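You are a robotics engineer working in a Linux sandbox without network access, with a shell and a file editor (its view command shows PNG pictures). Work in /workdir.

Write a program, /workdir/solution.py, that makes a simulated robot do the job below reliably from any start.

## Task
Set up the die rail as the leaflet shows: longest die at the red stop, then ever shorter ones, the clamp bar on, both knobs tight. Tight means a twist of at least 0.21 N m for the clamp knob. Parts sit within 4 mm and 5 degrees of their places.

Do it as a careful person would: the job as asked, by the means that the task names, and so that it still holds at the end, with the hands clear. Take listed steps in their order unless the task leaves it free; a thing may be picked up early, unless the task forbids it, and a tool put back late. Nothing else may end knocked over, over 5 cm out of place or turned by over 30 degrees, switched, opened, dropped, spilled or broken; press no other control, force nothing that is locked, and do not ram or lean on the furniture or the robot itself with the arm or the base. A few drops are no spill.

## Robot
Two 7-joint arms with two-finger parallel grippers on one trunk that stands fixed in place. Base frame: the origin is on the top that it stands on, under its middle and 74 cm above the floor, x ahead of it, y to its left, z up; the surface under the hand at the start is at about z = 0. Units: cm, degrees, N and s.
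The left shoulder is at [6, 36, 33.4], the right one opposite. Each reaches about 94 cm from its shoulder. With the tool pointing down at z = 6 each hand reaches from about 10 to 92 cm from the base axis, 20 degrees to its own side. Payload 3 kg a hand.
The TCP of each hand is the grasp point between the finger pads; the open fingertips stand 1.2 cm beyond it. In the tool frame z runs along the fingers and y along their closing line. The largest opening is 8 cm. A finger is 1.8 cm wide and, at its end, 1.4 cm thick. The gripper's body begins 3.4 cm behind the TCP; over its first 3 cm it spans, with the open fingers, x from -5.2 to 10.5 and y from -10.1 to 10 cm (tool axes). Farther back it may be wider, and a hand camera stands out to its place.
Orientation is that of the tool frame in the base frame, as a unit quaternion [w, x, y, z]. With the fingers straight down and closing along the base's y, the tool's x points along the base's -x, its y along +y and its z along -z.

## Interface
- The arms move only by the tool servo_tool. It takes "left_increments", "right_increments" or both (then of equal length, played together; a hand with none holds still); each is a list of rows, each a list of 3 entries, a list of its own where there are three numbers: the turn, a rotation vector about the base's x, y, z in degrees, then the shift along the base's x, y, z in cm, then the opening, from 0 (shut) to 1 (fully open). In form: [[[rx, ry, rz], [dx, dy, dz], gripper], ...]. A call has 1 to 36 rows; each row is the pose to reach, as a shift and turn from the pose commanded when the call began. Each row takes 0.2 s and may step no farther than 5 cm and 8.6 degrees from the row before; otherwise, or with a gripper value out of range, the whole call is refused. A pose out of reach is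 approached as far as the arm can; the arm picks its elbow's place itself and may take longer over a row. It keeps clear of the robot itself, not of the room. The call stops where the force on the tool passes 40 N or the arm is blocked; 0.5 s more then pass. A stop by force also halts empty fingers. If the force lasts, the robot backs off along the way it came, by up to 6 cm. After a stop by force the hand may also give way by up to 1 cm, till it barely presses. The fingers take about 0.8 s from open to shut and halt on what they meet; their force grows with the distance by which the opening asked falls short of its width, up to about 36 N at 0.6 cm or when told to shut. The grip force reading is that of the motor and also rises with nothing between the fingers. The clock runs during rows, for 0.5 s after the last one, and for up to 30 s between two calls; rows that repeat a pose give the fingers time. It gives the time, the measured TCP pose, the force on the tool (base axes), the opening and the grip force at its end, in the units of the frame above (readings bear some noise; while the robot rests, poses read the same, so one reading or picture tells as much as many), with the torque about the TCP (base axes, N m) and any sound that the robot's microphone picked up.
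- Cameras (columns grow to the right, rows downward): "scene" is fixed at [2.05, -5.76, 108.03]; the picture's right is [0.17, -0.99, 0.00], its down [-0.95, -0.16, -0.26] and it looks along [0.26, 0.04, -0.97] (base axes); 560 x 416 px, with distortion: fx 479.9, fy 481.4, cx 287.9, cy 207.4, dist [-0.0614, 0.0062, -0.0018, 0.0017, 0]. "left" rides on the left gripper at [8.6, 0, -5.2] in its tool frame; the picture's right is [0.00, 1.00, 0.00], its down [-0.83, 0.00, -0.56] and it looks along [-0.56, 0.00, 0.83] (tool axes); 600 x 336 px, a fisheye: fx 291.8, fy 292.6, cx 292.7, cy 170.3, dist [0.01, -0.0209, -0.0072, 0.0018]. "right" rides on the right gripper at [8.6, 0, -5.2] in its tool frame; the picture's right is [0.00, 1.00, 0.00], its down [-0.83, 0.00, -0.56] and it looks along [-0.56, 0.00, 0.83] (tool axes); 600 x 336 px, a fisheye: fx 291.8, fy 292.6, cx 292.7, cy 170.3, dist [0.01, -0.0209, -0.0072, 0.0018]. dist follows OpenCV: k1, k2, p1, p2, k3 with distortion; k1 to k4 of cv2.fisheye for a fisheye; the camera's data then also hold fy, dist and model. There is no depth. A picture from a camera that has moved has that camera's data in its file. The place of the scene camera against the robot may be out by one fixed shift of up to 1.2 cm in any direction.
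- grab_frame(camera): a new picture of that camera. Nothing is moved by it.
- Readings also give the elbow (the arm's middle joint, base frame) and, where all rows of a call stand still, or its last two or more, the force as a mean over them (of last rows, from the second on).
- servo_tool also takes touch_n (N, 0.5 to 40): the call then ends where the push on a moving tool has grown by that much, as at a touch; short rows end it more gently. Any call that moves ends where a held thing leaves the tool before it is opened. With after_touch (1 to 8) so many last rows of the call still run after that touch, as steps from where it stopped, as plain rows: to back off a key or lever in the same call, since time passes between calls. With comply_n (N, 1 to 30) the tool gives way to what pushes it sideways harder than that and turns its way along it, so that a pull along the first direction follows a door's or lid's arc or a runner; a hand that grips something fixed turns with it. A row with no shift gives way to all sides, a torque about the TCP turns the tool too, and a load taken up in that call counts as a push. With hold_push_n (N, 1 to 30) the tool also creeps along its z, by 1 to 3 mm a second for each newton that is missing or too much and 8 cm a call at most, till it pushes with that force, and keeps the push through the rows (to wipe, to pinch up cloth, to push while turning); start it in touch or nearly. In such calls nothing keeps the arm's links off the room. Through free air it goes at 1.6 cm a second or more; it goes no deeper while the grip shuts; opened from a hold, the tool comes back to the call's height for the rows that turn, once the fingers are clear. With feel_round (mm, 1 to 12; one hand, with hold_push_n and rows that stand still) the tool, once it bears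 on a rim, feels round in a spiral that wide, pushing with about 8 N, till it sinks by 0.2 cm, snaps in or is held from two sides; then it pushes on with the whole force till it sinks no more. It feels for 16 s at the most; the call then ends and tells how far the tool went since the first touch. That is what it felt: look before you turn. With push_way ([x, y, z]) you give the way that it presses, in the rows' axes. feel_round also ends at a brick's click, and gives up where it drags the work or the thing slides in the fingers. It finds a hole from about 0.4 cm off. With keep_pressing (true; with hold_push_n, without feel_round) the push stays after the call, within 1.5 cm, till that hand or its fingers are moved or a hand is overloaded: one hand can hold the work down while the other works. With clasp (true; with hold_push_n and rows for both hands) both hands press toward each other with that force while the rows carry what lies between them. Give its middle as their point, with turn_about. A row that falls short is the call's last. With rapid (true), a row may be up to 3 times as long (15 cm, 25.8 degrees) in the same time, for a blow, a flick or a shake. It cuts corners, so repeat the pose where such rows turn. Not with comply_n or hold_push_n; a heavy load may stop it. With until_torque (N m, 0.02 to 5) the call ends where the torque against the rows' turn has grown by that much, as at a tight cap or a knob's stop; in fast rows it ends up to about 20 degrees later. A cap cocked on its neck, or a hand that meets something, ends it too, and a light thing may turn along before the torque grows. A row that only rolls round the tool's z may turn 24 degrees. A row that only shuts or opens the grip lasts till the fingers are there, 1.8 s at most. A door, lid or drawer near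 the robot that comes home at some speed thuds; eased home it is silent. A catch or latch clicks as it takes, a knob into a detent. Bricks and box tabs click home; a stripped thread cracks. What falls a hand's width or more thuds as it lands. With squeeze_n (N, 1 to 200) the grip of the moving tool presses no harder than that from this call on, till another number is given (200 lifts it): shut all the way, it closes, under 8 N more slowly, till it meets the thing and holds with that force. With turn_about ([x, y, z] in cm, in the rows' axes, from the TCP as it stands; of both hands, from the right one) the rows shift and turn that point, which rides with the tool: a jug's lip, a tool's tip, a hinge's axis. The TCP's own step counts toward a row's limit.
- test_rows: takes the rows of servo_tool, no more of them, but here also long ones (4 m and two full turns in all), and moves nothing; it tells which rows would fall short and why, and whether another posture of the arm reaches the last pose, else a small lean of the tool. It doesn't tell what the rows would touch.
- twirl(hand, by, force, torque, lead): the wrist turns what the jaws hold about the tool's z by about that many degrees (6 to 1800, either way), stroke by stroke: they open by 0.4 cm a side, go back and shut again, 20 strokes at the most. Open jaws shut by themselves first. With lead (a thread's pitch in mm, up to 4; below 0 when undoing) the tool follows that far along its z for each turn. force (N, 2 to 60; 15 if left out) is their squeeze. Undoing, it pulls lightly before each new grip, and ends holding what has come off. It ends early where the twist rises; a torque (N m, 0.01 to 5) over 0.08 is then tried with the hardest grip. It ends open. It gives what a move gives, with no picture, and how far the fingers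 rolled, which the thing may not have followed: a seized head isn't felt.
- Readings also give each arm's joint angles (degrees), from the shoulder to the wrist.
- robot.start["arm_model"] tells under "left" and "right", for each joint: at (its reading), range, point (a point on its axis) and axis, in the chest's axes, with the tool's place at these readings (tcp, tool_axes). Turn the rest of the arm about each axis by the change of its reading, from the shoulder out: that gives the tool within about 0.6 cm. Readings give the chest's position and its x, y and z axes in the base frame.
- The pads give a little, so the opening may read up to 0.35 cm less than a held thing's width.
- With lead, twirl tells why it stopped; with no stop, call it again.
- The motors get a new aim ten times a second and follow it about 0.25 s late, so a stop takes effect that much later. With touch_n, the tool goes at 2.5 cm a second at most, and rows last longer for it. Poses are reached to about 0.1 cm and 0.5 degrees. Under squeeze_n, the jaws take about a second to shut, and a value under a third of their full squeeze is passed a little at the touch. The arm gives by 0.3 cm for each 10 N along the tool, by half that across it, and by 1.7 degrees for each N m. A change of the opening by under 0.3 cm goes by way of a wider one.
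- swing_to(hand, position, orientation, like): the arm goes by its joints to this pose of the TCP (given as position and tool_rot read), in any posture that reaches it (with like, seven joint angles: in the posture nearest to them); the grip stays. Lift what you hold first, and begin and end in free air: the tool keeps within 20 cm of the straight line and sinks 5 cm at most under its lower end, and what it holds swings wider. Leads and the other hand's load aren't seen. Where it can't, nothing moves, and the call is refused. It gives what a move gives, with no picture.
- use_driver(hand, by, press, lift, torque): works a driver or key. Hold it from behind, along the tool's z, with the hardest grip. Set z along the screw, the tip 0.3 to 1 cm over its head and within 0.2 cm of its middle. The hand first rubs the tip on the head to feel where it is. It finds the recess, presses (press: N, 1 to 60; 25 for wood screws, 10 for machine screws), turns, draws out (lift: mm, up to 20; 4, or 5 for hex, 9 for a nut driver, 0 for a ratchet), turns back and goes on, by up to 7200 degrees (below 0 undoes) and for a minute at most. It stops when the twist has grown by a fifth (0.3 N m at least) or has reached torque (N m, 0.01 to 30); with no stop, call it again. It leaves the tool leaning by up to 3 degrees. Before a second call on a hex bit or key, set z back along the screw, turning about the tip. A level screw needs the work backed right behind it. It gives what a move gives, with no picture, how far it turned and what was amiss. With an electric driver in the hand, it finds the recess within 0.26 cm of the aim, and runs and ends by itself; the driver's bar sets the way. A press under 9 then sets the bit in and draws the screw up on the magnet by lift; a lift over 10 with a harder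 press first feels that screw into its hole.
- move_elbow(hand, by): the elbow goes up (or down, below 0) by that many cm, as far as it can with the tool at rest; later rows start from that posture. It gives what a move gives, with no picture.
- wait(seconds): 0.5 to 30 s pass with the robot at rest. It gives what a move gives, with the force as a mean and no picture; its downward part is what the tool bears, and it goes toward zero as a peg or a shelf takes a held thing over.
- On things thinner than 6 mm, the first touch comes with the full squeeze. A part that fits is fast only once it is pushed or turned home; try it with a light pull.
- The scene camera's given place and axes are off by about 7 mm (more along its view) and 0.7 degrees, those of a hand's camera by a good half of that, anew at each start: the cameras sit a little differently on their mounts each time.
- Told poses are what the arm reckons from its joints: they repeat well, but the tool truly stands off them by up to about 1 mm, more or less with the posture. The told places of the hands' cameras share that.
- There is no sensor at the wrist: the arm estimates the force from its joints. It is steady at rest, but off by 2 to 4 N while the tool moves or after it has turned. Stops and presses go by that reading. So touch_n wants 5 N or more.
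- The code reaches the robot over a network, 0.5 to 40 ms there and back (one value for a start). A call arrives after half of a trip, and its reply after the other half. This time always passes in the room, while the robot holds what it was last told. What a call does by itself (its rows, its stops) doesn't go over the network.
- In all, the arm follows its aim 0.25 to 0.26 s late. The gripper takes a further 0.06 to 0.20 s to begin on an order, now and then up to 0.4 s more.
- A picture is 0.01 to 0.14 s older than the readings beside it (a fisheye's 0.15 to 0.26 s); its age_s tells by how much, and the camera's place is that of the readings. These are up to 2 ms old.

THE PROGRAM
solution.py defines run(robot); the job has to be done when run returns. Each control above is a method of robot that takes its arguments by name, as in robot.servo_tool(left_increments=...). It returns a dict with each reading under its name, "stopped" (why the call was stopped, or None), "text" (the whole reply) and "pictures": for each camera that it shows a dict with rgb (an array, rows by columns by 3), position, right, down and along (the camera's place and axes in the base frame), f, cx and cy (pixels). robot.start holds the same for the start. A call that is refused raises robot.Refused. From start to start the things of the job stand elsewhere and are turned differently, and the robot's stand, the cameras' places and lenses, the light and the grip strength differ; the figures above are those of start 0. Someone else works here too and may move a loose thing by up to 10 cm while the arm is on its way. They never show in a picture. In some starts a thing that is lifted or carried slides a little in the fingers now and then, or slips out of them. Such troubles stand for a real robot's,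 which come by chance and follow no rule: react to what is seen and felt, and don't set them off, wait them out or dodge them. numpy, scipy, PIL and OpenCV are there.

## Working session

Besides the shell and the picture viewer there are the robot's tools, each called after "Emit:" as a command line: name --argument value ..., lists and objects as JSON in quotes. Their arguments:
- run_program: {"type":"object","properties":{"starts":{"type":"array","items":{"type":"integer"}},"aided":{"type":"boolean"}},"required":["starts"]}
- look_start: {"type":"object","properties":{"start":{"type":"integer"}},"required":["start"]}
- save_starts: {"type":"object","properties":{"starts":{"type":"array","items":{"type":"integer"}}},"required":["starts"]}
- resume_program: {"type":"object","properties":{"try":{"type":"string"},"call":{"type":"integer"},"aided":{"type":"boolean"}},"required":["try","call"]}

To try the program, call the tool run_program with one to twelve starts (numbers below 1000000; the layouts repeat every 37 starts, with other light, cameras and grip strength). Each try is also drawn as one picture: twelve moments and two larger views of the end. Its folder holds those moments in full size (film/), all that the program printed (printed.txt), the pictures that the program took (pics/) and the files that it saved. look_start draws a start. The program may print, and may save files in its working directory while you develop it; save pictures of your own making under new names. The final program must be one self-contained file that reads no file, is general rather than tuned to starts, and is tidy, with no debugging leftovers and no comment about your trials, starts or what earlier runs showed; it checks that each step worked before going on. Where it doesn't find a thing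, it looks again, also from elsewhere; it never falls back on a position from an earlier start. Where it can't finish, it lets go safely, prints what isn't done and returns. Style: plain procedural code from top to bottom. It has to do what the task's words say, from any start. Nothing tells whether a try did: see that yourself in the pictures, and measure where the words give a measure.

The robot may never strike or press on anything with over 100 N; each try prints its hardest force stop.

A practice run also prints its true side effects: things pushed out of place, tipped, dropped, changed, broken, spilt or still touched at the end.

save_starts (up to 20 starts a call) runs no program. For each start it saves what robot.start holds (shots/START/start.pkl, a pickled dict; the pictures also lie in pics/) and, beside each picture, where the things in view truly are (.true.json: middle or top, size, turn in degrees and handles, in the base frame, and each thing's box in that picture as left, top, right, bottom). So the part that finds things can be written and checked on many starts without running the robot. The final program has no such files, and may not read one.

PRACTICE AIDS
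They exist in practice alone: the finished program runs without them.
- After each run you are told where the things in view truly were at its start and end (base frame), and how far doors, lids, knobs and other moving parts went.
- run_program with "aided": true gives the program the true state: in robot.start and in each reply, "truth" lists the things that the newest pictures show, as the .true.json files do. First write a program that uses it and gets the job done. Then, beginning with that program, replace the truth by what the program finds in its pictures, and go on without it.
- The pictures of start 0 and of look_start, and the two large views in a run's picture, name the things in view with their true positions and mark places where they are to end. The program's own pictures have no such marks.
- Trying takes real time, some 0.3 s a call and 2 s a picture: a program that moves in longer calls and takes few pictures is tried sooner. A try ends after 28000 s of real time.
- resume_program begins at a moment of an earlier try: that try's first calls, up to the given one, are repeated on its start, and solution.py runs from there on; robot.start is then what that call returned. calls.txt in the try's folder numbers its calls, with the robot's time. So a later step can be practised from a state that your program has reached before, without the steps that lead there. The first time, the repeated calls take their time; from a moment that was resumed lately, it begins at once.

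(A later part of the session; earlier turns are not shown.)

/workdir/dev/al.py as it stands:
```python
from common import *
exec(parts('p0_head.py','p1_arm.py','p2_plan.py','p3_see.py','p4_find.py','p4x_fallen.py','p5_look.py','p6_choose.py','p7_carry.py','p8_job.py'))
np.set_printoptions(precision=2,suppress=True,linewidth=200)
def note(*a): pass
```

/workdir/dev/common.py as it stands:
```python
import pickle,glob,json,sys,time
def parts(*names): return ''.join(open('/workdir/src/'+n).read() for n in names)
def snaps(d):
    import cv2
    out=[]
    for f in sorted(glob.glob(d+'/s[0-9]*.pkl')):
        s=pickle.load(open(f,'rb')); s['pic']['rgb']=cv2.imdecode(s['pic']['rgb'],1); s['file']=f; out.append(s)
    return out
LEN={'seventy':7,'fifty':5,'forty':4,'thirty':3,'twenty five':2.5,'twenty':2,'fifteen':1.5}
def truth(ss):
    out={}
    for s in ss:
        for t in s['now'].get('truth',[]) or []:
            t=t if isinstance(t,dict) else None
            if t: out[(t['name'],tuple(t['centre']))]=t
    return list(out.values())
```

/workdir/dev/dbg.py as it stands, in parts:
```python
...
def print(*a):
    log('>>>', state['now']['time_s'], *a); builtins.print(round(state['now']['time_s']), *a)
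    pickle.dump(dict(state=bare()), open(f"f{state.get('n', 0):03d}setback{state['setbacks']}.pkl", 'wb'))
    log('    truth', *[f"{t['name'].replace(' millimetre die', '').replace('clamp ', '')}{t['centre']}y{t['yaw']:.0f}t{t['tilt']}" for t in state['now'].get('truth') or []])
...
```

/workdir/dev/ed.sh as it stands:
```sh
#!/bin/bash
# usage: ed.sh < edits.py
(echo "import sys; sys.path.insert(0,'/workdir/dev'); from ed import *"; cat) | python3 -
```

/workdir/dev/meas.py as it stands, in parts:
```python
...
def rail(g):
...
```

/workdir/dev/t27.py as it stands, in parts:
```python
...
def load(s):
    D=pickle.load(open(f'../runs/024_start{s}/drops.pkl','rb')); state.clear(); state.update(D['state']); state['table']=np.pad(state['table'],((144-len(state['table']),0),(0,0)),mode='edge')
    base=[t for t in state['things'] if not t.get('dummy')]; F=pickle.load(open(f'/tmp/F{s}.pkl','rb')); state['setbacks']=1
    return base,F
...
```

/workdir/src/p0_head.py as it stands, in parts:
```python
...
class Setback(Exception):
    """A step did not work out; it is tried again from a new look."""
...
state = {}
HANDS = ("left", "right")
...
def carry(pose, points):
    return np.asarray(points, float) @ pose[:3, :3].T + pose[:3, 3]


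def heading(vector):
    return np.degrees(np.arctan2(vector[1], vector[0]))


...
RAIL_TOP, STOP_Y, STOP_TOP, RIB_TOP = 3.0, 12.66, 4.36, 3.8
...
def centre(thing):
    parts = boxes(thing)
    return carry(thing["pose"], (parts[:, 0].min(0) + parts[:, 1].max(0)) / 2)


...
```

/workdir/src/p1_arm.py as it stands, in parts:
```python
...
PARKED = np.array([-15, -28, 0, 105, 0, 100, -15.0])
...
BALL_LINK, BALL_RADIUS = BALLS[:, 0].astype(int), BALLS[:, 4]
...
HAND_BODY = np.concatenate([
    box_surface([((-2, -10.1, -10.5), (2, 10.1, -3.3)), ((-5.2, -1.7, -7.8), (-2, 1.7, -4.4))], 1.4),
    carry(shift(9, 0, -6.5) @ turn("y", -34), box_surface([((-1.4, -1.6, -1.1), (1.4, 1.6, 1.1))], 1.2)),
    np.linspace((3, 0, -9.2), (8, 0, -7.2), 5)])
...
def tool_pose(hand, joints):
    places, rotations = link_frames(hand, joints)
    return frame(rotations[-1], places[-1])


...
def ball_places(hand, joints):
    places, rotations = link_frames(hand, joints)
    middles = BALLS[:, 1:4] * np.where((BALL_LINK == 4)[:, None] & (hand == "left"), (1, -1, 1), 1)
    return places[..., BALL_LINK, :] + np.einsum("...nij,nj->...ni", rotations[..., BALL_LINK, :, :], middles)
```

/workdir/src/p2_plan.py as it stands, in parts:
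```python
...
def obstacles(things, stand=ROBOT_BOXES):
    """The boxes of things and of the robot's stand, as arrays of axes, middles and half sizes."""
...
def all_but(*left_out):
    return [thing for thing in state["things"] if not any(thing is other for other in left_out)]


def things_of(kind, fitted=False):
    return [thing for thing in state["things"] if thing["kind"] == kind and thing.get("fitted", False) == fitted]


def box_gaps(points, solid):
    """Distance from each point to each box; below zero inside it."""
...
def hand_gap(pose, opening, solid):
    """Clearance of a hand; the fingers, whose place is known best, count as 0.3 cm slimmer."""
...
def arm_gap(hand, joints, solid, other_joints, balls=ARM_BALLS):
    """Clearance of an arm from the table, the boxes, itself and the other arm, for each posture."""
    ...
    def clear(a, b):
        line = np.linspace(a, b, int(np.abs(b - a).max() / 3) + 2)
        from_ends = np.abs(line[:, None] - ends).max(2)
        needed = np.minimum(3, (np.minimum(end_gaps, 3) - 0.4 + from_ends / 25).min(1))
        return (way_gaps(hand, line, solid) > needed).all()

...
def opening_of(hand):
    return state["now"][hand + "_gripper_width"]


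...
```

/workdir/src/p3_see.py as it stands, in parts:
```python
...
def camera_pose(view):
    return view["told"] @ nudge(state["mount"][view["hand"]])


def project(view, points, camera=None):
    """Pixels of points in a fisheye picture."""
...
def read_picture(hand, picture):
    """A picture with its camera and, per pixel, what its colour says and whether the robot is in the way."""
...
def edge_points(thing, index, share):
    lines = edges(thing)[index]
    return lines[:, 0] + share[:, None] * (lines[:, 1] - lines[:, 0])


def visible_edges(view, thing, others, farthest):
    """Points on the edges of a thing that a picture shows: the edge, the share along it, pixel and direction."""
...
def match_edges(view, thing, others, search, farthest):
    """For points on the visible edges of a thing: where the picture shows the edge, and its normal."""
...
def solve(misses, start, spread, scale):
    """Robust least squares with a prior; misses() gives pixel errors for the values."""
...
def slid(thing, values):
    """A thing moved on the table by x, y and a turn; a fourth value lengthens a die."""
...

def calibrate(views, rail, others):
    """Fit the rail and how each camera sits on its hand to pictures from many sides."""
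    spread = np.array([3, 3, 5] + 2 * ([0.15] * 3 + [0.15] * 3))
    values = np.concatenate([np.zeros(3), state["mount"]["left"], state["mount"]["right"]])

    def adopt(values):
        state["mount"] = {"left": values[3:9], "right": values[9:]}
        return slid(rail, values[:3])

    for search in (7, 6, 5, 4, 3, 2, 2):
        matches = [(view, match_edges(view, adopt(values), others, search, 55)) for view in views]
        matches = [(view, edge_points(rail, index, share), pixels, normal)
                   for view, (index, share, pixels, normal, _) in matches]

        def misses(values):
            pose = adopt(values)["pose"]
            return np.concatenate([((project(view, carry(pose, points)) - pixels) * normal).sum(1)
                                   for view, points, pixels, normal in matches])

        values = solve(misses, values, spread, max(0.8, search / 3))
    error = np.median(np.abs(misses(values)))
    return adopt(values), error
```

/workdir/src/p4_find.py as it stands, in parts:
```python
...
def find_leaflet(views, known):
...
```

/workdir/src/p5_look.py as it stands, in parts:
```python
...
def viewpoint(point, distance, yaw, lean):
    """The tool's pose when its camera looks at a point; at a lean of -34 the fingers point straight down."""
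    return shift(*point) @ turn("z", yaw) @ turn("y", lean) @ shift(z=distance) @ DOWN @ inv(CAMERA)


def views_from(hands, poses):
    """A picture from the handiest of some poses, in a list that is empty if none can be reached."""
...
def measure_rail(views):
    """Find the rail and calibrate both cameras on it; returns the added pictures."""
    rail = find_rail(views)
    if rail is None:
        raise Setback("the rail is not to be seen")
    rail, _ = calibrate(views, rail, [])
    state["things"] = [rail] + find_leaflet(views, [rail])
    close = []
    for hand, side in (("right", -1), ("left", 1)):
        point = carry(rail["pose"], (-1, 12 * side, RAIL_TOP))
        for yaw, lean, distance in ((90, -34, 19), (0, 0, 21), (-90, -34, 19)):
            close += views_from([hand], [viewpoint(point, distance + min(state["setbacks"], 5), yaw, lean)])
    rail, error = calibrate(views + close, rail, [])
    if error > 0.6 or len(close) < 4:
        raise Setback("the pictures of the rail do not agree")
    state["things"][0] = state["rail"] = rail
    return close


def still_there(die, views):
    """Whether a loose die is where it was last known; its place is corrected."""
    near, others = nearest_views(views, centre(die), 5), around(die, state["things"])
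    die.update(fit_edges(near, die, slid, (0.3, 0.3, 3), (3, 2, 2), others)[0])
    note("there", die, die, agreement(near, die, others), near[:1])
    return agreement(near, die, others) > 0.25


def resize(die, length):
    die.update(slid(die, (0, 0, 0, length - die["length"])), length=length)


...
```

```bash
cd /workdir/dev && cat > t28.py <<'E'
from al import *
f=pickle.load(open('../runs/025_start71/f070locate.pkl','rb')); state.update(f['state'])
J=np.array([16, 46, 53, 134, -71, 38, -62.]); P=tool_pose('left',J); print(P)
bar=things_of('bar')[0]; solid=obstacles(all_but(bar))
print(hand_gap(P,0,solid), arm_gap('left',J[None],solid,PARKED))
B=ball_places('left',J); g=box_gaps(B,solid).min(1)-BALL_RADIUS; print(np.round(g,1)); print(B[:,2]-BALL_RADIUS)
print(carry(P,HAND_BODY).min(0),carry(P,HAND_BODY).max(0))
E
python3 t28.py; grep -h '^rail' ../runs/025_start*/log.txt | awk '{for(i=1;i<=NF;i++) if($i=="merit") print int($(i+1)*10)/10}' | sort | uniq -c; grep -h -B3 'turned in' ../runs/025_start*/log.txt | cut -c1-200;  grep -h -B1 'slipped' ../runs/025_start{39,50}/log.txt | cut -c1-170
```

```text
[[ 0.99 -0.13  0.01 16.13]
 [-0.13 -0.99  0.01 -9.93]
 [ 0.01 -0.01 -1.    2.15]
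 [ 0.    0.    0.    1.  ]]
1.4323825383713689 [7.27]
[-5.4  1.8  8.4 14.2 20.4 20.4 25.6 19.5 29.5 23.5 27.  28.3 29.  29.  24.3 32.6 27.3 26.1 23.5 19.6 15.9 12.9  7.8 10.8 12.8 10.6 12.2  9.   7.3 12.6  9.1 10.4  8.8 11.9  8.8  9.2  7.8  4.7  5.6
 10.7  8.8]
[-3.4   3.8  10.4  16.2  22.4  22.4  27.6  27.6  32.26 32.26 36.43 40.8  43.1  45.27 49.73 42.83 43.4  39.78 34.9  31.93 29.25 24.88 18.12 17.93 17.73 17.69 21.95 16.65 11.65 11.79 11.9   4.69  4.81
  7.69  7.81  5.13  5.17  6.4   5.73  0.52  0.58]
[ 10.71 -20.27   5.36] [26.98  0.32 12.74]
      2 0.2
      4 0.3
      4 0.4
      3 0.5
      8 0.6
     17 0.7
     48 0.8
    160 0.9
      1 1
   . swing_to 591.1  l [33.95, -10.43, 29.19] F[1.6, -0.1, -0.9] M[0.05, 0.12, 0.19] w1.6 J[13, 9, 50, 115, -13, 69, -202] 
   . swing_to 592.3  l [33.99, -10.36, 15.18] F[-0.5, 0.6, 0.3] M[-0.08, -0.02, 0.09] w1.6 J[15, 26, 47, 121, -30, 54, -190] 
hold s63 20 mm die moved [-0.02 -0.03 -0.04] [ 0.1  0.1 -0. ] merit [0.22 0.25] at [34.03 -9.78 13.69] 89.7 | err [0.03 0.22 0.09] -90.0 0
>>> 593.3 Trying again: the 20 mm die has turned in the fingers.
--
   . servo_tool 360.7  r [33.99, -30.81, 12.6] F[-2.3, -0.4, -3.4] M[-0.21, 0.13, 0.3] w1.59 J[61, -14, -41, 166, -52, 51, -26] 
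   . servo_tool 362.8 {'touch_n': 9} r [34.06, -30.87, 9.59] F[0.2, 0.1, -1.8] M[-0.1, -0.07, 0.09] w1.59 J[61, -5, -42, 166, -52, 42, -24] 
hold s41 20 mm die moved [1.   0.02 0.05] [ 0.1 12.6  0. ] merit [0.2  0.25] at [ 34.03 -31.29   7.84] 90.2 | err [ 0.03 -0.79  0.44] 90.0 1
>>> 363.8 Trying again: the 20 mm die has turned in the fingers.
   . servo_tool 391.3  l [45.08, 42.12, 15.13] F[-1.2, 0.2, -1.5] M[0.03, -0.11, -0.19] w0.0 J[-10, -4, 3, 154, -15, 36, -49] 
>>> 391.3 Trying again: the 20 mm die has slipped.
--
   . servo_tool 534.6  l [51.69, 38.61, 15.21] F[-0.2, -0.4, 0.4] M[0.15, 0.14, -0.3] w0.9 J[-31, 4, 28, 146, -4, 31, -30]  heard: thud
>>> 534.6 Trying again: the 20 mm die has slipped.
--
   . servo_tool 645.0  l [48.15, 40.87, 12.79] F[-0.3, 0.4, -1.6] M[-0.08, -0.21, -0.16] w0.0 J[19, 3, -31, 156, 120, 37, 26] 
>>> 645.0 Trying again: the 20 mm die has slipped.
--
   . servo_tool 149.8  l [33.42, 44.24, 12.64] F[-0.5, -0.7, -0.7] M[0.17, -0.04, 0.05] w0.0 J[17, -14, -32, 167, -31, 42, -20] stopped in row 5 (left hand): the held thi
>>> 149.8 Trying again: the 70 mm die has slipped.
```

```bash
cd /workdir/dev && cat > t29.py <<'E'
from al import *
def get(run,n,tag):
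    d=f'../runs/{run}'; f=pickle.load(open(f'{d}/f{n:03d}{tag}.pkl','rb')); state.clear(); state.update(f['state'])
    x=pickle.load(open(f'{d}/s{n:03d}.pkl','rb')); x['pic']['rgb']=cv2.imdecode(x['pic']['rgb'],1); state['now']=x['now']
    return f,read_picture(x['hand'],x['pic'])
def draw(v,ts,c,size=(150,110),z=3,others=[]):
    u=project(v,c); im=cv2.resize(cv2.getRectSubPix(v['rgb'],size,tuple(map(float,u))),None,fx=z,fy=z,interpolation=cv2.INTER_CUBIC).clip(0,255).astype(np.uint8)
    for t,col in zip(ts,((0,255,0),(255,0,255))):
        for p in (visible_edges(v,t,others,60)[2]-u+np.array(size)/2)*z: cv2.circle(im,tuple(map(int,p)),1,col,-1)
    return im[...,::-1]
if __name__=='__main__':
    ims=[]
    for run,n in (('025_start37',63),('025_start42',41),('025_start44',45)):
        f,v=get(run,n,'hold'); c=centre(f['thing'])
        ims.append(np.hstack([draw(v,[],c,(200,150),2.5),draw(v,[f['thing']],c,(200,150),2.5)]))
    cv2.imwrite('v.png',np.vstack(ims))
E
python3 t29.py
```

```text
(no output)
```

View /workdir/dev/v.png

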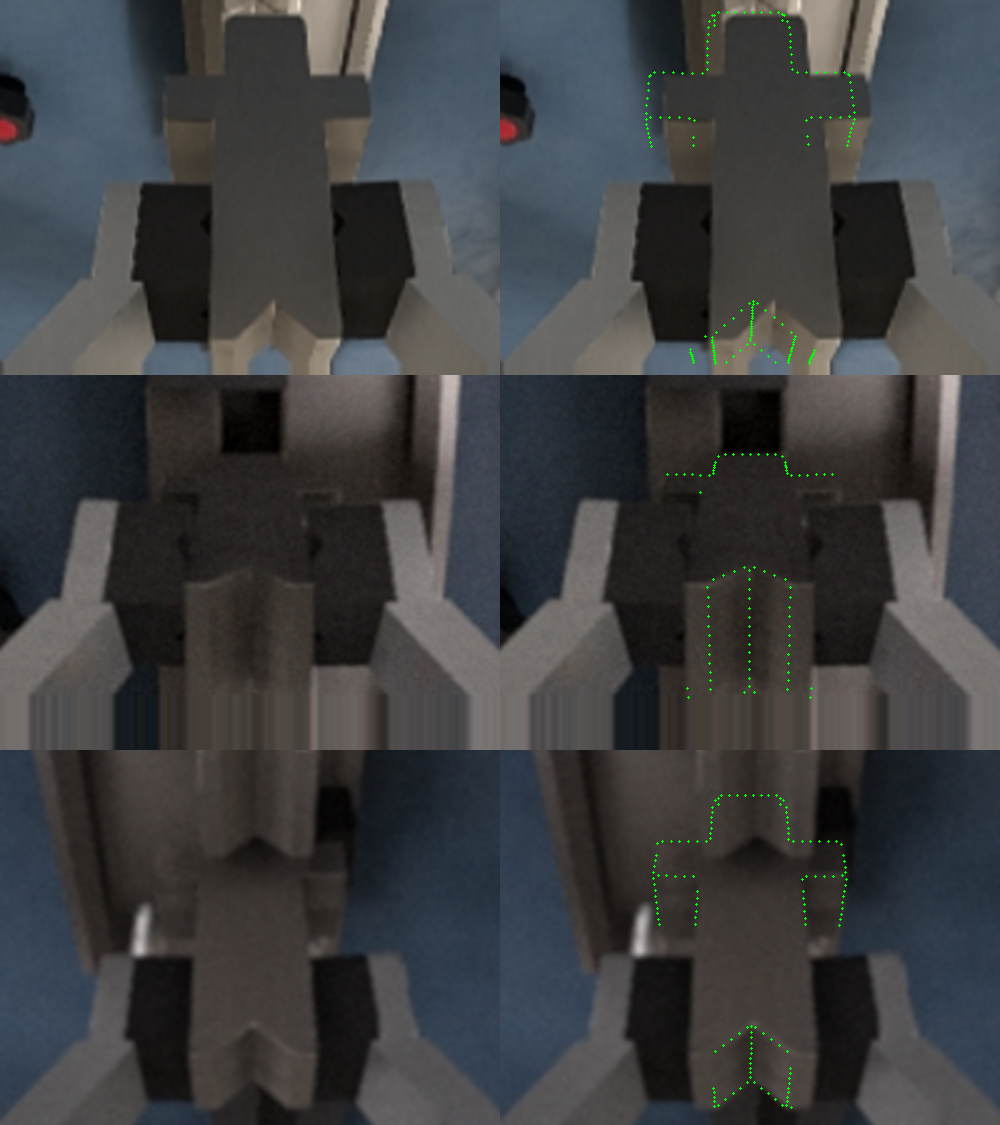

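```bash
cd /workdir/runs && grep -h '^hold\|^STOCK\|^PLAN' 025_start37/log.txt | cut -c1-150 | head -48; for s in 39 50 71 42 44; do grep -h -m1 '^STOCK' 025_start$s/log.txt; done
```

```text
STOCK {'left': [-0.25, -0.02, 0.23, 0.02, 0.4, 0.09], 'right': [-0.33, -0.17, 0.92, 0.15, -0.1, 0.57]}
PLAN 70 mm die right w 1.6 open 4.2 at [-0.1  0.   4.2] lean 20 20 costs 1.4 0.2 goal
hold s20 70 mm die moved [-0.11 -0.03 -0.05] [ 0.1 -0.4  0. ] merit [0.67 0.67] at [34.1   9.34 13.57] -90.1 | err [-0.    0.14 -0.03] -90.0 0
hold s21 70 mm die moved [-0.02 -0.04  0.03] [-0.   0.1  0. ] merit [0.64 0.64] at [33.97  8.72  7.35] -90.2 | err [-0.03  0.12 -0.05] -90.0 1
PLAN 50 mm die right w 5.0 open 7.6 at [-0.  -0.8  4. ] lean 60 60 costs 1.7 0.0 [ 48. -51.]
hold s24 50 mm die moved [-0.03  0.03  0.03] [ 0.3  0.3 -0. ] merit [0.73 0.73] at [ 47.97 -50.99  13.49] 90.3 | err [ 0.07  0.01 -0.01] -90.0 0
PLAN 50 mm die right w 1.6 open 4.2 at [-0.1  0.   4.2] lean 10 10 costs 0.1 0.1 goal
hold s26 50 mm die moved [-0.08 -0.07 -0.03] [ 0.  -0.8  0. ] merit [0.69 0.62] at [34.06  3.26 13.58] -90.4 | err [ 0.06  0.06 -0.02] 89.0 0
hold s27 50 mm die moved [-0.04  0.   -0.01] [0. 0. 0.] merit [0.53 0.53] at [33.98  2.68  7.4 ] -89.9 | err [-0.02  0.08 -0.  ] 90.0 1
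PLAN 40 mm die right w 1.6 open 4.2 at [-0.   0.   4.2] lean 0 0 costs 0.2 0.2 goal
STOCK {'left': [-0.25, -0.02, 0.23, 0.02, 0.4, 0.09], 'right': [-0.33, -0.17, 0.92, 0.15, -0.1, 0.57]}
PLAN 40 mm die right w 1.6 open 2.9000000000000004 at [0.1 0.  4.2] lean 20 20 costs 1.6 0.4 goal
hold s47 40 mm die moved [-0.02 -0.03  0.06] [-0.1 -0.3 -0. ] merit [0.63 0.64] at [34.02 -1.16 13.5 ] 89.9 | err [0.02 0.04 0.2 ] 90.0 0
hold s48 40 mm die moved [-0.05 -0.01  0.05] [ 0.1 -0.6  0. ] merit [0.56 0.56] at [33.97 -1.8   7.29] 89.9 | err [0.07 0.1  0.09] 90.0 0
PLAN 30 mm die right w 1.6 open 4.2 at [-0.1  0.   4.8] lean 30 30 costs 1.3 3.0 goal
hold s51 30 mm die moved [-0.08 -0.06 -0.04] [ 0.3 -0.7  0. ] merit [0.64 0.59] at [34.11 -4.72 13.59] -90.2 | err [ 0.01  0.08 -0.01] 90.0 0
hold s52 30 mm die moved [-0.04  0.01 -0.01] [0.1 0.1 0. ] merit [0.6  0.59] at [33.96 -5.27  7.36] -90.2 | err [ 0.06  0.13 -0.04] 90.0 1
PLAN 25 mm die left w 1.6 open 4.2 at [-0.8  0.   4. ] lean 30 60 costs 4.9 2.9 [ 48. -24.]
hold s55 25 mm die moved [-0.01 -0.03 -0.07] [-0.   0.4 -0. ] merit [0.4  0.39] at [ 47.86 -23.95  13.56] -0.3 | err [-0.04  0.05 -0.24] 180.0 0
PLAN 25 mm die left w 1.6 open 4.2 at [-0.6 -0.   4.2] lean 0 0 costs 0.2 0.1 goal
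hold s57 25 mm die moved [-0.01  0.17 -0.03] [0.  0.5 0. ] merit [0.64 0.23] at [34.1  -7.47 13.52] 89.7 | err [ 0.2  -0.27  0.02] -90.0 0
hold s58 25 mm die moved [-0.04  0.04 -0.  ] [-0.1 -0.1 -0. ] merit [0.53 0.53] at [34.18 -8.18  7.47] 90.2 | err [ 0.18 -0.28 -0.03] -90.0 1
PLAN 20 mm die left w 1.6 open 4.2 at [-0.7  0.   4.1] lean 50 40 costs 2.8 0.8 [45. 54.]
hold s61 20 mm die moved [-0.16  0.15 -0.01] [-0.1 -1.3  0. ] merit [0.45 0.3 ] at [45.12 53.83 13.72] -90.0 | err [ 0.22 -0.17  0.12] 90.0 0
PLAN 20 mm die left w 1.6 open 4.2 at [-0.6  0.   4.2] lean 10 10 costs 0.1 2.2 goal
hold s63 20 mm die moved [-0.02 -0.03 -0.04] [ 0.1  0.1 -0. ] merit [0.22 0.25] at [34.03 -9.78 13.69] 89.7 | err [0.03 0.22 0.09] -90.0 0
hold s64 20 mm die moved [-0.02  0.2  -0.06] [ 0.1 -0.2  0. ] merit [0.58 0.3 ] at [48.23 51.01 13.74] -89.9 | err [ 0.23 -0.29  0.04] 90.0 0
STOCK {'left': [-0.25, -0.02, 0.23, 0.02, 0.4, 0.09], 'right': [-0.33, -0.17, 0.92, 0.15, -0.1, 0.57]}
PLAN 20 mm die left w 1.6 open 4.2 at [-0.6 -0.   4.2] lean 0 0 costs 1.2 1.2 goal
hold s76 20 mm die moved [-0.07  0.18 -0.04] [-0.   0.1  0. ] merit [0.61 0.2 ] at [34.17 -9.76 13.64] 89.8 | err [ 0.17 -0.26  0.04] -90.0 0
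hold s77 20 mm die moved [-0.01  0.03  0.01] [-0.   0.1 -0. ] merit [0.45 0.45] at [ 34.12 -10.6    7.42] 90.0 | err [ 0.22 -0.3   0.02] -90.0 0
PLAN 15 mm die right w 1.6 open 4.2 at [-0.5  0.   4.2] lean 10 10 costs 1.7 3.4 goal
hold s80 15 mm die moved [-0.01 -0.07  0.01] [ 0.  -0.6  0. ] merit [0.71 0.69] at [ 34.06 -11.44  13.59] 89.6 | err [ 0.06  0.16 -0.01] -90.0 0
hold s81 15 mm die moved [-0.01  0.04 -0.  ] [-0.  -0.1  0. ] merit [0.63 0.63] at [ 33.97 -12.06   7.37] 89.6 | err [-0.03  0.14 -0.03] -90.0 1
PLAN bar right w 3.0 open 5.6 at [ 0.  -0.1  1.5] lean 10 10 costs 3.4 1.8 goal
hold s87 bar moved [-0.01  0.03  0.04] [-0.2 -0.2  0.1] merit [0.98 0.97] at [34.01  0.13 11.42] -0.1 | err [ 0.01  0.03 -0.08] -90.0 0
hold s90 bar moved [-0.01  0.11 -0.02] [-0. -0. -0.] merit [0.75] at [ 3.176e+01 -3.000e-02  6.820e+00] -0.2 | err [ 0.06 -0.23  0.02] -90.0 0
hold s91 bar moved [-0.   -0.02  0.02] [-0. -0.  0.] merit [0.71] at [31.66  0.25  6.7 ] -0.2 | err [-0.04  0.05 -0.1 ] -90.0 0
hold s92 bar moved [0.   0.11 0.  ] [-0. -0. -0.] merit [0.82] at [31.63  0.08  6.81] -0.2 | err [ 0.13 -0.12  0.01] -90.0 0
hold s93 bar moved [-0.03 -0.06 -0.  ] [ 0. -0.  0.] merit [0.72] at [31.6   0.31  6.8 ] -0.2 | err [0.1  0.11 0.  ] -90.0 0
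PLAN knob right w 3.1 open 5.7 at [0. 0. 2.] lean 0 0 costs 0.4 0.8 goal
hold s97 knob moved [0.02 0.02 0.02] [-0.  -0.2 -0. ] merit [0.89 0.9 ] at [31.73 16.61 12.13] 59.7 | err [-0.07  0.11  0.03] -31.0 0
hold s98 knob moved [ 0.    0.04 -0.01] [-0.  -0.1 -0. ] merit [0.91 0.91] at [31.52 16.53  8.31] 59.8 | err [0.02 0.13 0.01] -31.0 1
PLAN knob left w 3.1 open 5.7 at [-0. -0.  2.] lean 0 0 costs 0.6 1.6 goal
hold s100 knob moved [ 0.03  0.16 -0.02] [-0.1 -0.4  0. ] merit [0.84 0.46] at [ 31.47 -16.25  12.16] -0.3 | err [-0.03  0.15  0.06] 72.0 0
hold s101 knob moved [ 0.04  0.02 -0.  ] [ 0.1 -0.3 -0. ] merit [0.84 0.85] at [ 31.52 -16.26   8.33] -0.3 | err [-0.08  0.14  0.03] 72.0 1
STOCK {'left': [-0.25, -0.02, 0.23, 0.02, 0.4, 0.09], 'right': [-0.33, -0.17, 0.92, 0.15, -0.1, 0.57]}
STOCK {'left': [-0.16, 0.16, 0.87, -0.43, 0.22, 0.09], 'right': [-0.0, -0.16, 0.42, -0.18, 0.51, -0.07]}
STOCK {'left': [0.17, -0.02, -0.66, -0.38, 0.14, -0.12], 'right': [0.07, -0.16, -0.23, -0.29, 0.45, -0.12]}
STOCK {'left': [0.19, 0.21, -0.34, 0.07, -0.15, -0.03], 'right': [0.0, 0.54, 0.08, -0.25, -0.14, 0.62]}
STOCK {'left': [0.08, 0.0, 0.01, -0.17, 0.1, -0.0], 'right': [0.07, -0.01, 0.38, -0.5, -0.06, 0.05]}
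STOCK {'left': [-0.1, -0.25, -1.35, 0.1, 0.41, -0.32], 'right': [-0.24, 0.08, 0.36, 0.07, 0.36, -0.68]}
```

```bash
cd /workdir/dev && cat > t30.py <<'E'
from al import *
# recalibrate offline from the first pictures of a run
def first(run):
    d=f'../runs/{run}'; f=pickle.load(open(sorted(glob.glob(d+'/f*stock.pkl'))[0],'rb')); state.clear(); state.update(f['state']); V=[]
    for n in range(1,17):
        x=pickle.load(open(f'{d}/s{n:03d}.pkl','rb')); x['pic']['rgb']=cv2.imdecode(x['pic']['rgb'],1); state['now']=x['now']; v=read_picture(x['hand'],x['pic']); v['n']=n; v['w']=opening_of(x['hand']); V.append(v)
    return V
if __name__=='__main__':
    from t29 import draw
    V=first('025_start37'); rail=state['rail']; ims=[]
    for v in V:
        i,s,p,nrm,c=match_edges(v,rail,[],4,55); e=((project(v,carry(rail['pose'],edge_points(rail,i,s)))-p)*nrm).sum(1)
        print(v['n'],v['hand'],camera_pose(v)[:3,3].round(),len(e),c,np.median(np.abs(e)).round(2) if len(e) else '')
    for v in V[-3:]:
        im=v['rgb'].copy().astype(np.uint8)
        for p in visible_edges(v,rail,[],55)[2]: im[int(round(p[1])),int(round(p[0]))]=(0,255,0)
        ims.append(im[...,::-1])
    cv2.imwrite('v.png',cv2.resize(np.vstack(ims),None,fx=1.3,fy=1.3,interpolation=cv2.INTER_NEAREST))
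E
python3 t30.py; grep -h '^locate\|^PLAN\|^rail' ../runs/025_start37/log.txt | grep -A3 'PLAN.*left' | cut -c1-140 | head -24
```

```text
1 left [20. -0. 42.] 525 525 0.33
2 left [42. 17. 42.] 392 392 0.19
3 left [22. 34. 42.] 318 318 0.52
4 left [42. 51. 42.] 86 88 0.55
5 left [22. 64. 42.] 0 0 
6 right [20. -0. 41.] 525 525 0.35
7 right [ 42. -17.  41.] 389 389 0.23
8 right [ 22. -34.  41.] 317 317 0.39
9 right [ 42. -51.  41.] 83 83 0.56
10 right [ 22. -64.  41.] 0 0 
11 right [ 33. -22.  18.] 626 626 0.35
12 right [ 33. -12.  23.] 684 684 0.22
13 right [33. -1. 18.] 501 501 0.31
14 left [33.  2. 19.] 398 503 1.98
15 left [33. 12. 24.] 673 673 0.2
16 left [33. 23. 19.] 550 572 0.33
PLAN 25 mm die left w 1.6 open 4.2 at [-0.8  0.   4. ] lean 30 60 costs 4.9 2.9 [ 48. -24.]
locate s54 25 mm die moved [ 0.29 -0.08  0.  ] [ 0.  -0.  -0.1] merit 0.72 at [ 26.69 -21.95   1.25] 145.7 | err [ 0.39 -0.05 -0.05] 157.0 9
PLAN 25 mm die left w 1.6 open 4.2 at [-0.6 -0.   4.2] lean 0 0 costs 0.2 0.1 goal
locate s56 25 mm die moved [-0.23 -0.23  0.  ] [ 0.   0.  -0.8] merit 0.75 at [ 47.77 -24.23   2.6 ] -0.8 | err [-0.23 -0.23  0.  ] 180.0 0
rail s57 rail moved [ 0.11 -0.02  0.  ] [ 0.  0. -0.] merit 0.96 at [33.02  0.08  2.8 ] -0.2
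rail s58 rail moved [ 0.11 -0.    0.  ] [ 0.  0. -0.] merit 0.86 at [33.02  0.1   2.8 ] -0.2
--
PLAN 20 mm die left w 1.6 open 4.2 at [-0.7  0.   4.1] lean 50 40 costs 2.8 0.8 [45. 54.]
locate s60 20 mm die moved [-0.11  0.06  0.  ] [-0.   0.   0.2] merit 0.93 at [21.17 44.81  1.  ] 6.2 | err [-0.03  0.11  0.  ] 1.0 90
PLAN 20 mm die left w 1.6 open 4.2 at [-0.6  0.   4.2] lean 10 10 costs 0.1 2.2 goal
locate s62 20 mm die moved [-0.   -0.09  0.  ] [ 0.   0.  -0.7] merit 0.72 at [45.   53.91  2.6 ] -90.7 | err [ 0.2  -0.29  0.  ] 90.0 0
PLAN 20 mm die left w 1.6 open 4.2 at [-0.6 -0.   4.2] lean 0 0 costs 1.2 1.2 goal
locate s75 20 mm die moved [-0.28  0.27  0.  ] [ 0.   0.  -0.1] merit 0.7 at [47.6 51.5  2.6] -89.3 | err [-0.2  0.2  0. ] 90.0 0
rail s76 rail moved [ 0.1  -0.26  0.  ] [ 0.  0. -0.] merit 0.93 at [33.02 -0.16  2.8 ] -0.2
rail s77 rail moved [ 0.12 -0.    0.  ] [ 0.  0. -0.] merit 0.86 at [33.03  0.1   2.8 ] -0.2
--
PLAN knob left w 3.1 open 5.7 at [-0. -0.  2.] lean 0 0 costs 0.6 1.6 goal
locate s99 knob moved [-0.06  0.24  0.  ] [0. 0. 0.] merit 0.91 at [ 46.14 -11.68   1.2 ] 0.0 | err [0.04 0.22 0.  ] 72.0 0
rail s100 rail moved [0.02 0.18 0.  ] [0. 0. 0.] merit 0.92 at [32.93  0.27  2.8 ] -0.2
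rail s101 rail moved [0.01 0.15 0.  ] [0. 0. 0.] merit 0.87 at [32.92  0.24  2.8 ] -0.2
```

```bash
cd /workdir/dev && ./ed.sh <<'E'
cut('p3_see.py','def calibrate',None,'''def calibrate(views, rail, mounts):
    """Fit the rail and how each camera sits on its hand to pictures; also returns each picture's error."""
    spread = np.array([3, 3, 5] + [0.15] * 12)
    values = np.concatenate([np.zeros(3), *mounts])

    def adopt(values):
        state["mount"] = {"left": values[3:9], "right": values[9:]}
        return slid(rail, values[:3])

    def errors(values):
        pose = adopt(values)["pose"]
        return [((project(view, carry(pose, edge_points(rail, index, share))) - pixels) * normal).sum(1)
                for view, (index, share, pixels, normal, _) in zip(views, matches)]

    for search in (7, 6, 5, 4, 3, 2, 2):
        matches = [match_edges(view, adopt(values), [], search, 55) for view in views]
        values = solve(lambda values: np.concatenate(errors(values)), values, spread, max(0.8, search / 3))
    matches = [match_edges(view, adopt(values), [], 4, 55) for view in views]
    return adopt(values), [np.median(np.abs(error)) if len(error) else np.inf for error in errors(values)]
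''')
cut('p5_look.py','    rail, _ = calibrate(views, rail, [])','def still_there','''    rail, _ = calibrate(views, rail, np.zeros((2, 6)))
    state["things"] = [rail] + find_leaflet(views, [rail])
    close = []
    for hand, side in (("right", -1), ("left", 1)):
        point = carry(rail["pose"], (-1, 12 * side, RAIL_TOP))
        for yaw, lean, distance in ((90, -34, 19), (0, 0, 21), (-90, -34, 19)):
            close += views_from([hand], [viewpoint(point, distance + min(state["setbacks"], 5), yaw, lean)])
    mounts = np.array([state["mount"][hand] for hand in HANDS])
    for attempt in range(15 if len(close) > 3 else 0):  # a picture may lock on to the wrong edges
        jitter = state["random"].normal(0, min(attempt, 1), (2, 6)) * (0.3, 0.3, 0.3, 0, 0, 0)
        found, errors = calibrate(close + views, rail, mounts + jitter)
        note("calibrate", np.round(errors[:len(close)], 2))
        if max(errors[:len(close)]) < 0.6 + 0.02 * attempt:
            state["things"][0] = state["rail"] = found
            return close
    raise Setback("the pictures of the rail do not agree")


''')
E
cat > t31.py <<'E'
from t30 import *
import al,re
for run in sorted(glob.glob('../runs/02[45]_start*')+glob.glob('../runs/018_start*'))[int(sys.argv[1])::2]:
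    run=run.split('/')[-1]
    try: V=first(run)
    except Exception as e: print(run,'skip',e); continue
    old=state['mount']; t0=time.time(); state['rail']=None; state['mount']={h:np.zeros(6) for h in HANDS}
    far=[v for v in V if camera_pose(v)[2,3]>35]; close=[v for v in V if camera_pose(v)[2,3]<30]
    it=iter([[v] for v in close]+[[]]*6); al.views_from=lambda *a: next(it); L=[]; al.note=lambda t,e: L.append(e.max()); al.find_leaflet=lambda *a: []
    try: measure_rail(far)
    except Setback as e: print(e)
    print(run,len(close),np.array(L),*[state['mount'][h] for h in HANDS],'dy',np.array([state['mount'][h][1]-old[h][1] for h in HANDS]),state['rail']['pose'][:2,3],round(heading(state['rail']['pose'][:,0]),2),f'{time.time()-t0:.0f}s',flush=True)
E
export OMP_NUM_THREADS=1 OPENBLAS_NUM_THREADS=1
(timeout 570 python3 t31.py 0 > a.txt 2>&1 & timeout 570 python3 t31.py 1 > b.txt 2>&1; wait); cat a.txt b.txt | sort
```

```text
018_start0 6 [0.24] [-0.02 -0.44  0.14 -0.27 -0.05 -0.28] [ 0.16 -0.02  0.24 -0.36  0.17 -0.13] dy [0. 0.] [33.96  0.  ] 0.09 2s
018_start13 6 [0.34] [-0.41 -0.17  0.07 -0.43 -0.11 -0.21] [ 0.08 -0.1   0.2  -0.13  0.42 -0.29] dy [-0. -0.] [33.96 10.03] 0.03 2s
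018_start2 6 [0.28] [ 0.04 -0.06 -0.1  -0.75  0.    0.1 ] [ 0.23 -0.09 -0.1  -0.57  0.13 -0.44] dy [ 0. -0.] [33.93  0.11] 0.05 2s
018_start34 6 [0.24] [-0.14 -0.15 -0.64 -0.35  0.13 -0.2 ] [-0.06  0.27 -0.08 -0.36  0.17  0.1 ] dy [0. 0.] [33.94  0.01] 0.04 2s
018_start5 6 [0.24] [-0.01 -0.18 -0.08  0.27  0.36  0.31] [-0.32  0.34 -0.23 -0.09  0.31 -0.58] dy [-0.  0.] [ 33.96 -20.05] 0.11 2s
018_start7 6 [0.42] [ 0.15  0.04 -0.24 -0.5   0.03 -0.59] [ 0.44 -0.01 -0.05 -0.35  0.44 -0.09] dy [ 0. -0.] [33.97  0.11] 0.28 2s
024_start21 6 [0.27] [-0.03  0.26  0.26 -0.16 -0.18  0.01] [-0.42 -0.05 -0.07 -0.66  0.09  0.03] dy [ 0. -0.] [33.94 -0.02] -0.07 2s
024_start25 6 [0.36] [ 0.05 -0.24  0.28 -0.41  0.26  0.03] [ 0.22  0.49  0.76 -0.27  0.2  -0.06] dy [-0. -0.] [33.9 -4.9] 0.36 2s
024_start27 6 [0.78 0.75 0.78 0.75 0.78 0.76 0.42] [ 0.19  0.13  0.26 -0.25 -0.42  0.01] [ 0.12  0.48  0.41 -0.08 -0.09  0.51] dy [0.14 0.02] [33.9  -0.02] -0.31 7s
024_start28 6 [0.25] [ 0.39  0.29  0.26 -0.46  0.07  0.09] [-0.24 -0.06  0.27 -0.11  0.18  0.35] dy [0. 0.] [33.94 -0.  ] 0.03 2s
024_start30 6 [0.33] [-0.14  0.15  0.82 -0.42 -0.11  0.14] [-0.32 -0.32  0.16 -0.28  0.32  0.22] dy [0. 0.] [33.9 10. ] 0.07 2s
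024_start9 6 [0.31] [ 0.16 -0.25  0.29 -0.34 -0.09  0.24] [-0.33  0.01 -1.68 -0.25  0.07 -0.23] dy [0. 0.] [33.91  5.06] 0.18 1s
025_start37 6 [1.98 2.01 0.35] [-0.52 -0.13  0.2   0.02  0.71 -0.11] [-0.36 -0.17  0.92  0.15 -0.04  0.35] dy [-0.11 -0.01] [33.95  0.08] 0.1 4s
025_start39 6 [0.34] [-0.16  0.16  0.87 -0.43  0.22  0.09] [-0.   -0.16  0.42 -0.18  0.51 -0.07] dy [-0.  0.] [33.93  0.07] 0.15 2s
025_start42 6 [0.31] [ 0.08  0.    0.01 -0.17  0.1  -0.  ] [ 0.07 -0.01  0.38 -0.5  -0.06  0.05] dy [-0. -0.] [ 33.96 -19.93] 0.03 2s
025_start44 6 [0.44] [-0.1  -0.25 -1.35  0.1   0.41 -0.32] [-0.24  0.08  0.36  0.07  0.36 -0.68] dy [ 0. -0.] [33.99 -0.05] 0.52 2s
025_start50 6 [1.   0.98 0.33] [ 0.19 -0.   -0.67 -0.29  0.11  0.21] [ 0.38 -0.3  -0.34 -0.2   0.13  0.26] dy [ 0.02 -0.14] [33.89 10.03] -0.07 4s
025_start71 6 [0.36] [ 0.19  0.21 -0.34  0.07 -0.15 -0.03] [ 0.    0.54  0.08 -0.25 -0.14  0.62] dy [-0.  0.] [33.93 -0.04] -0.26 2s
```

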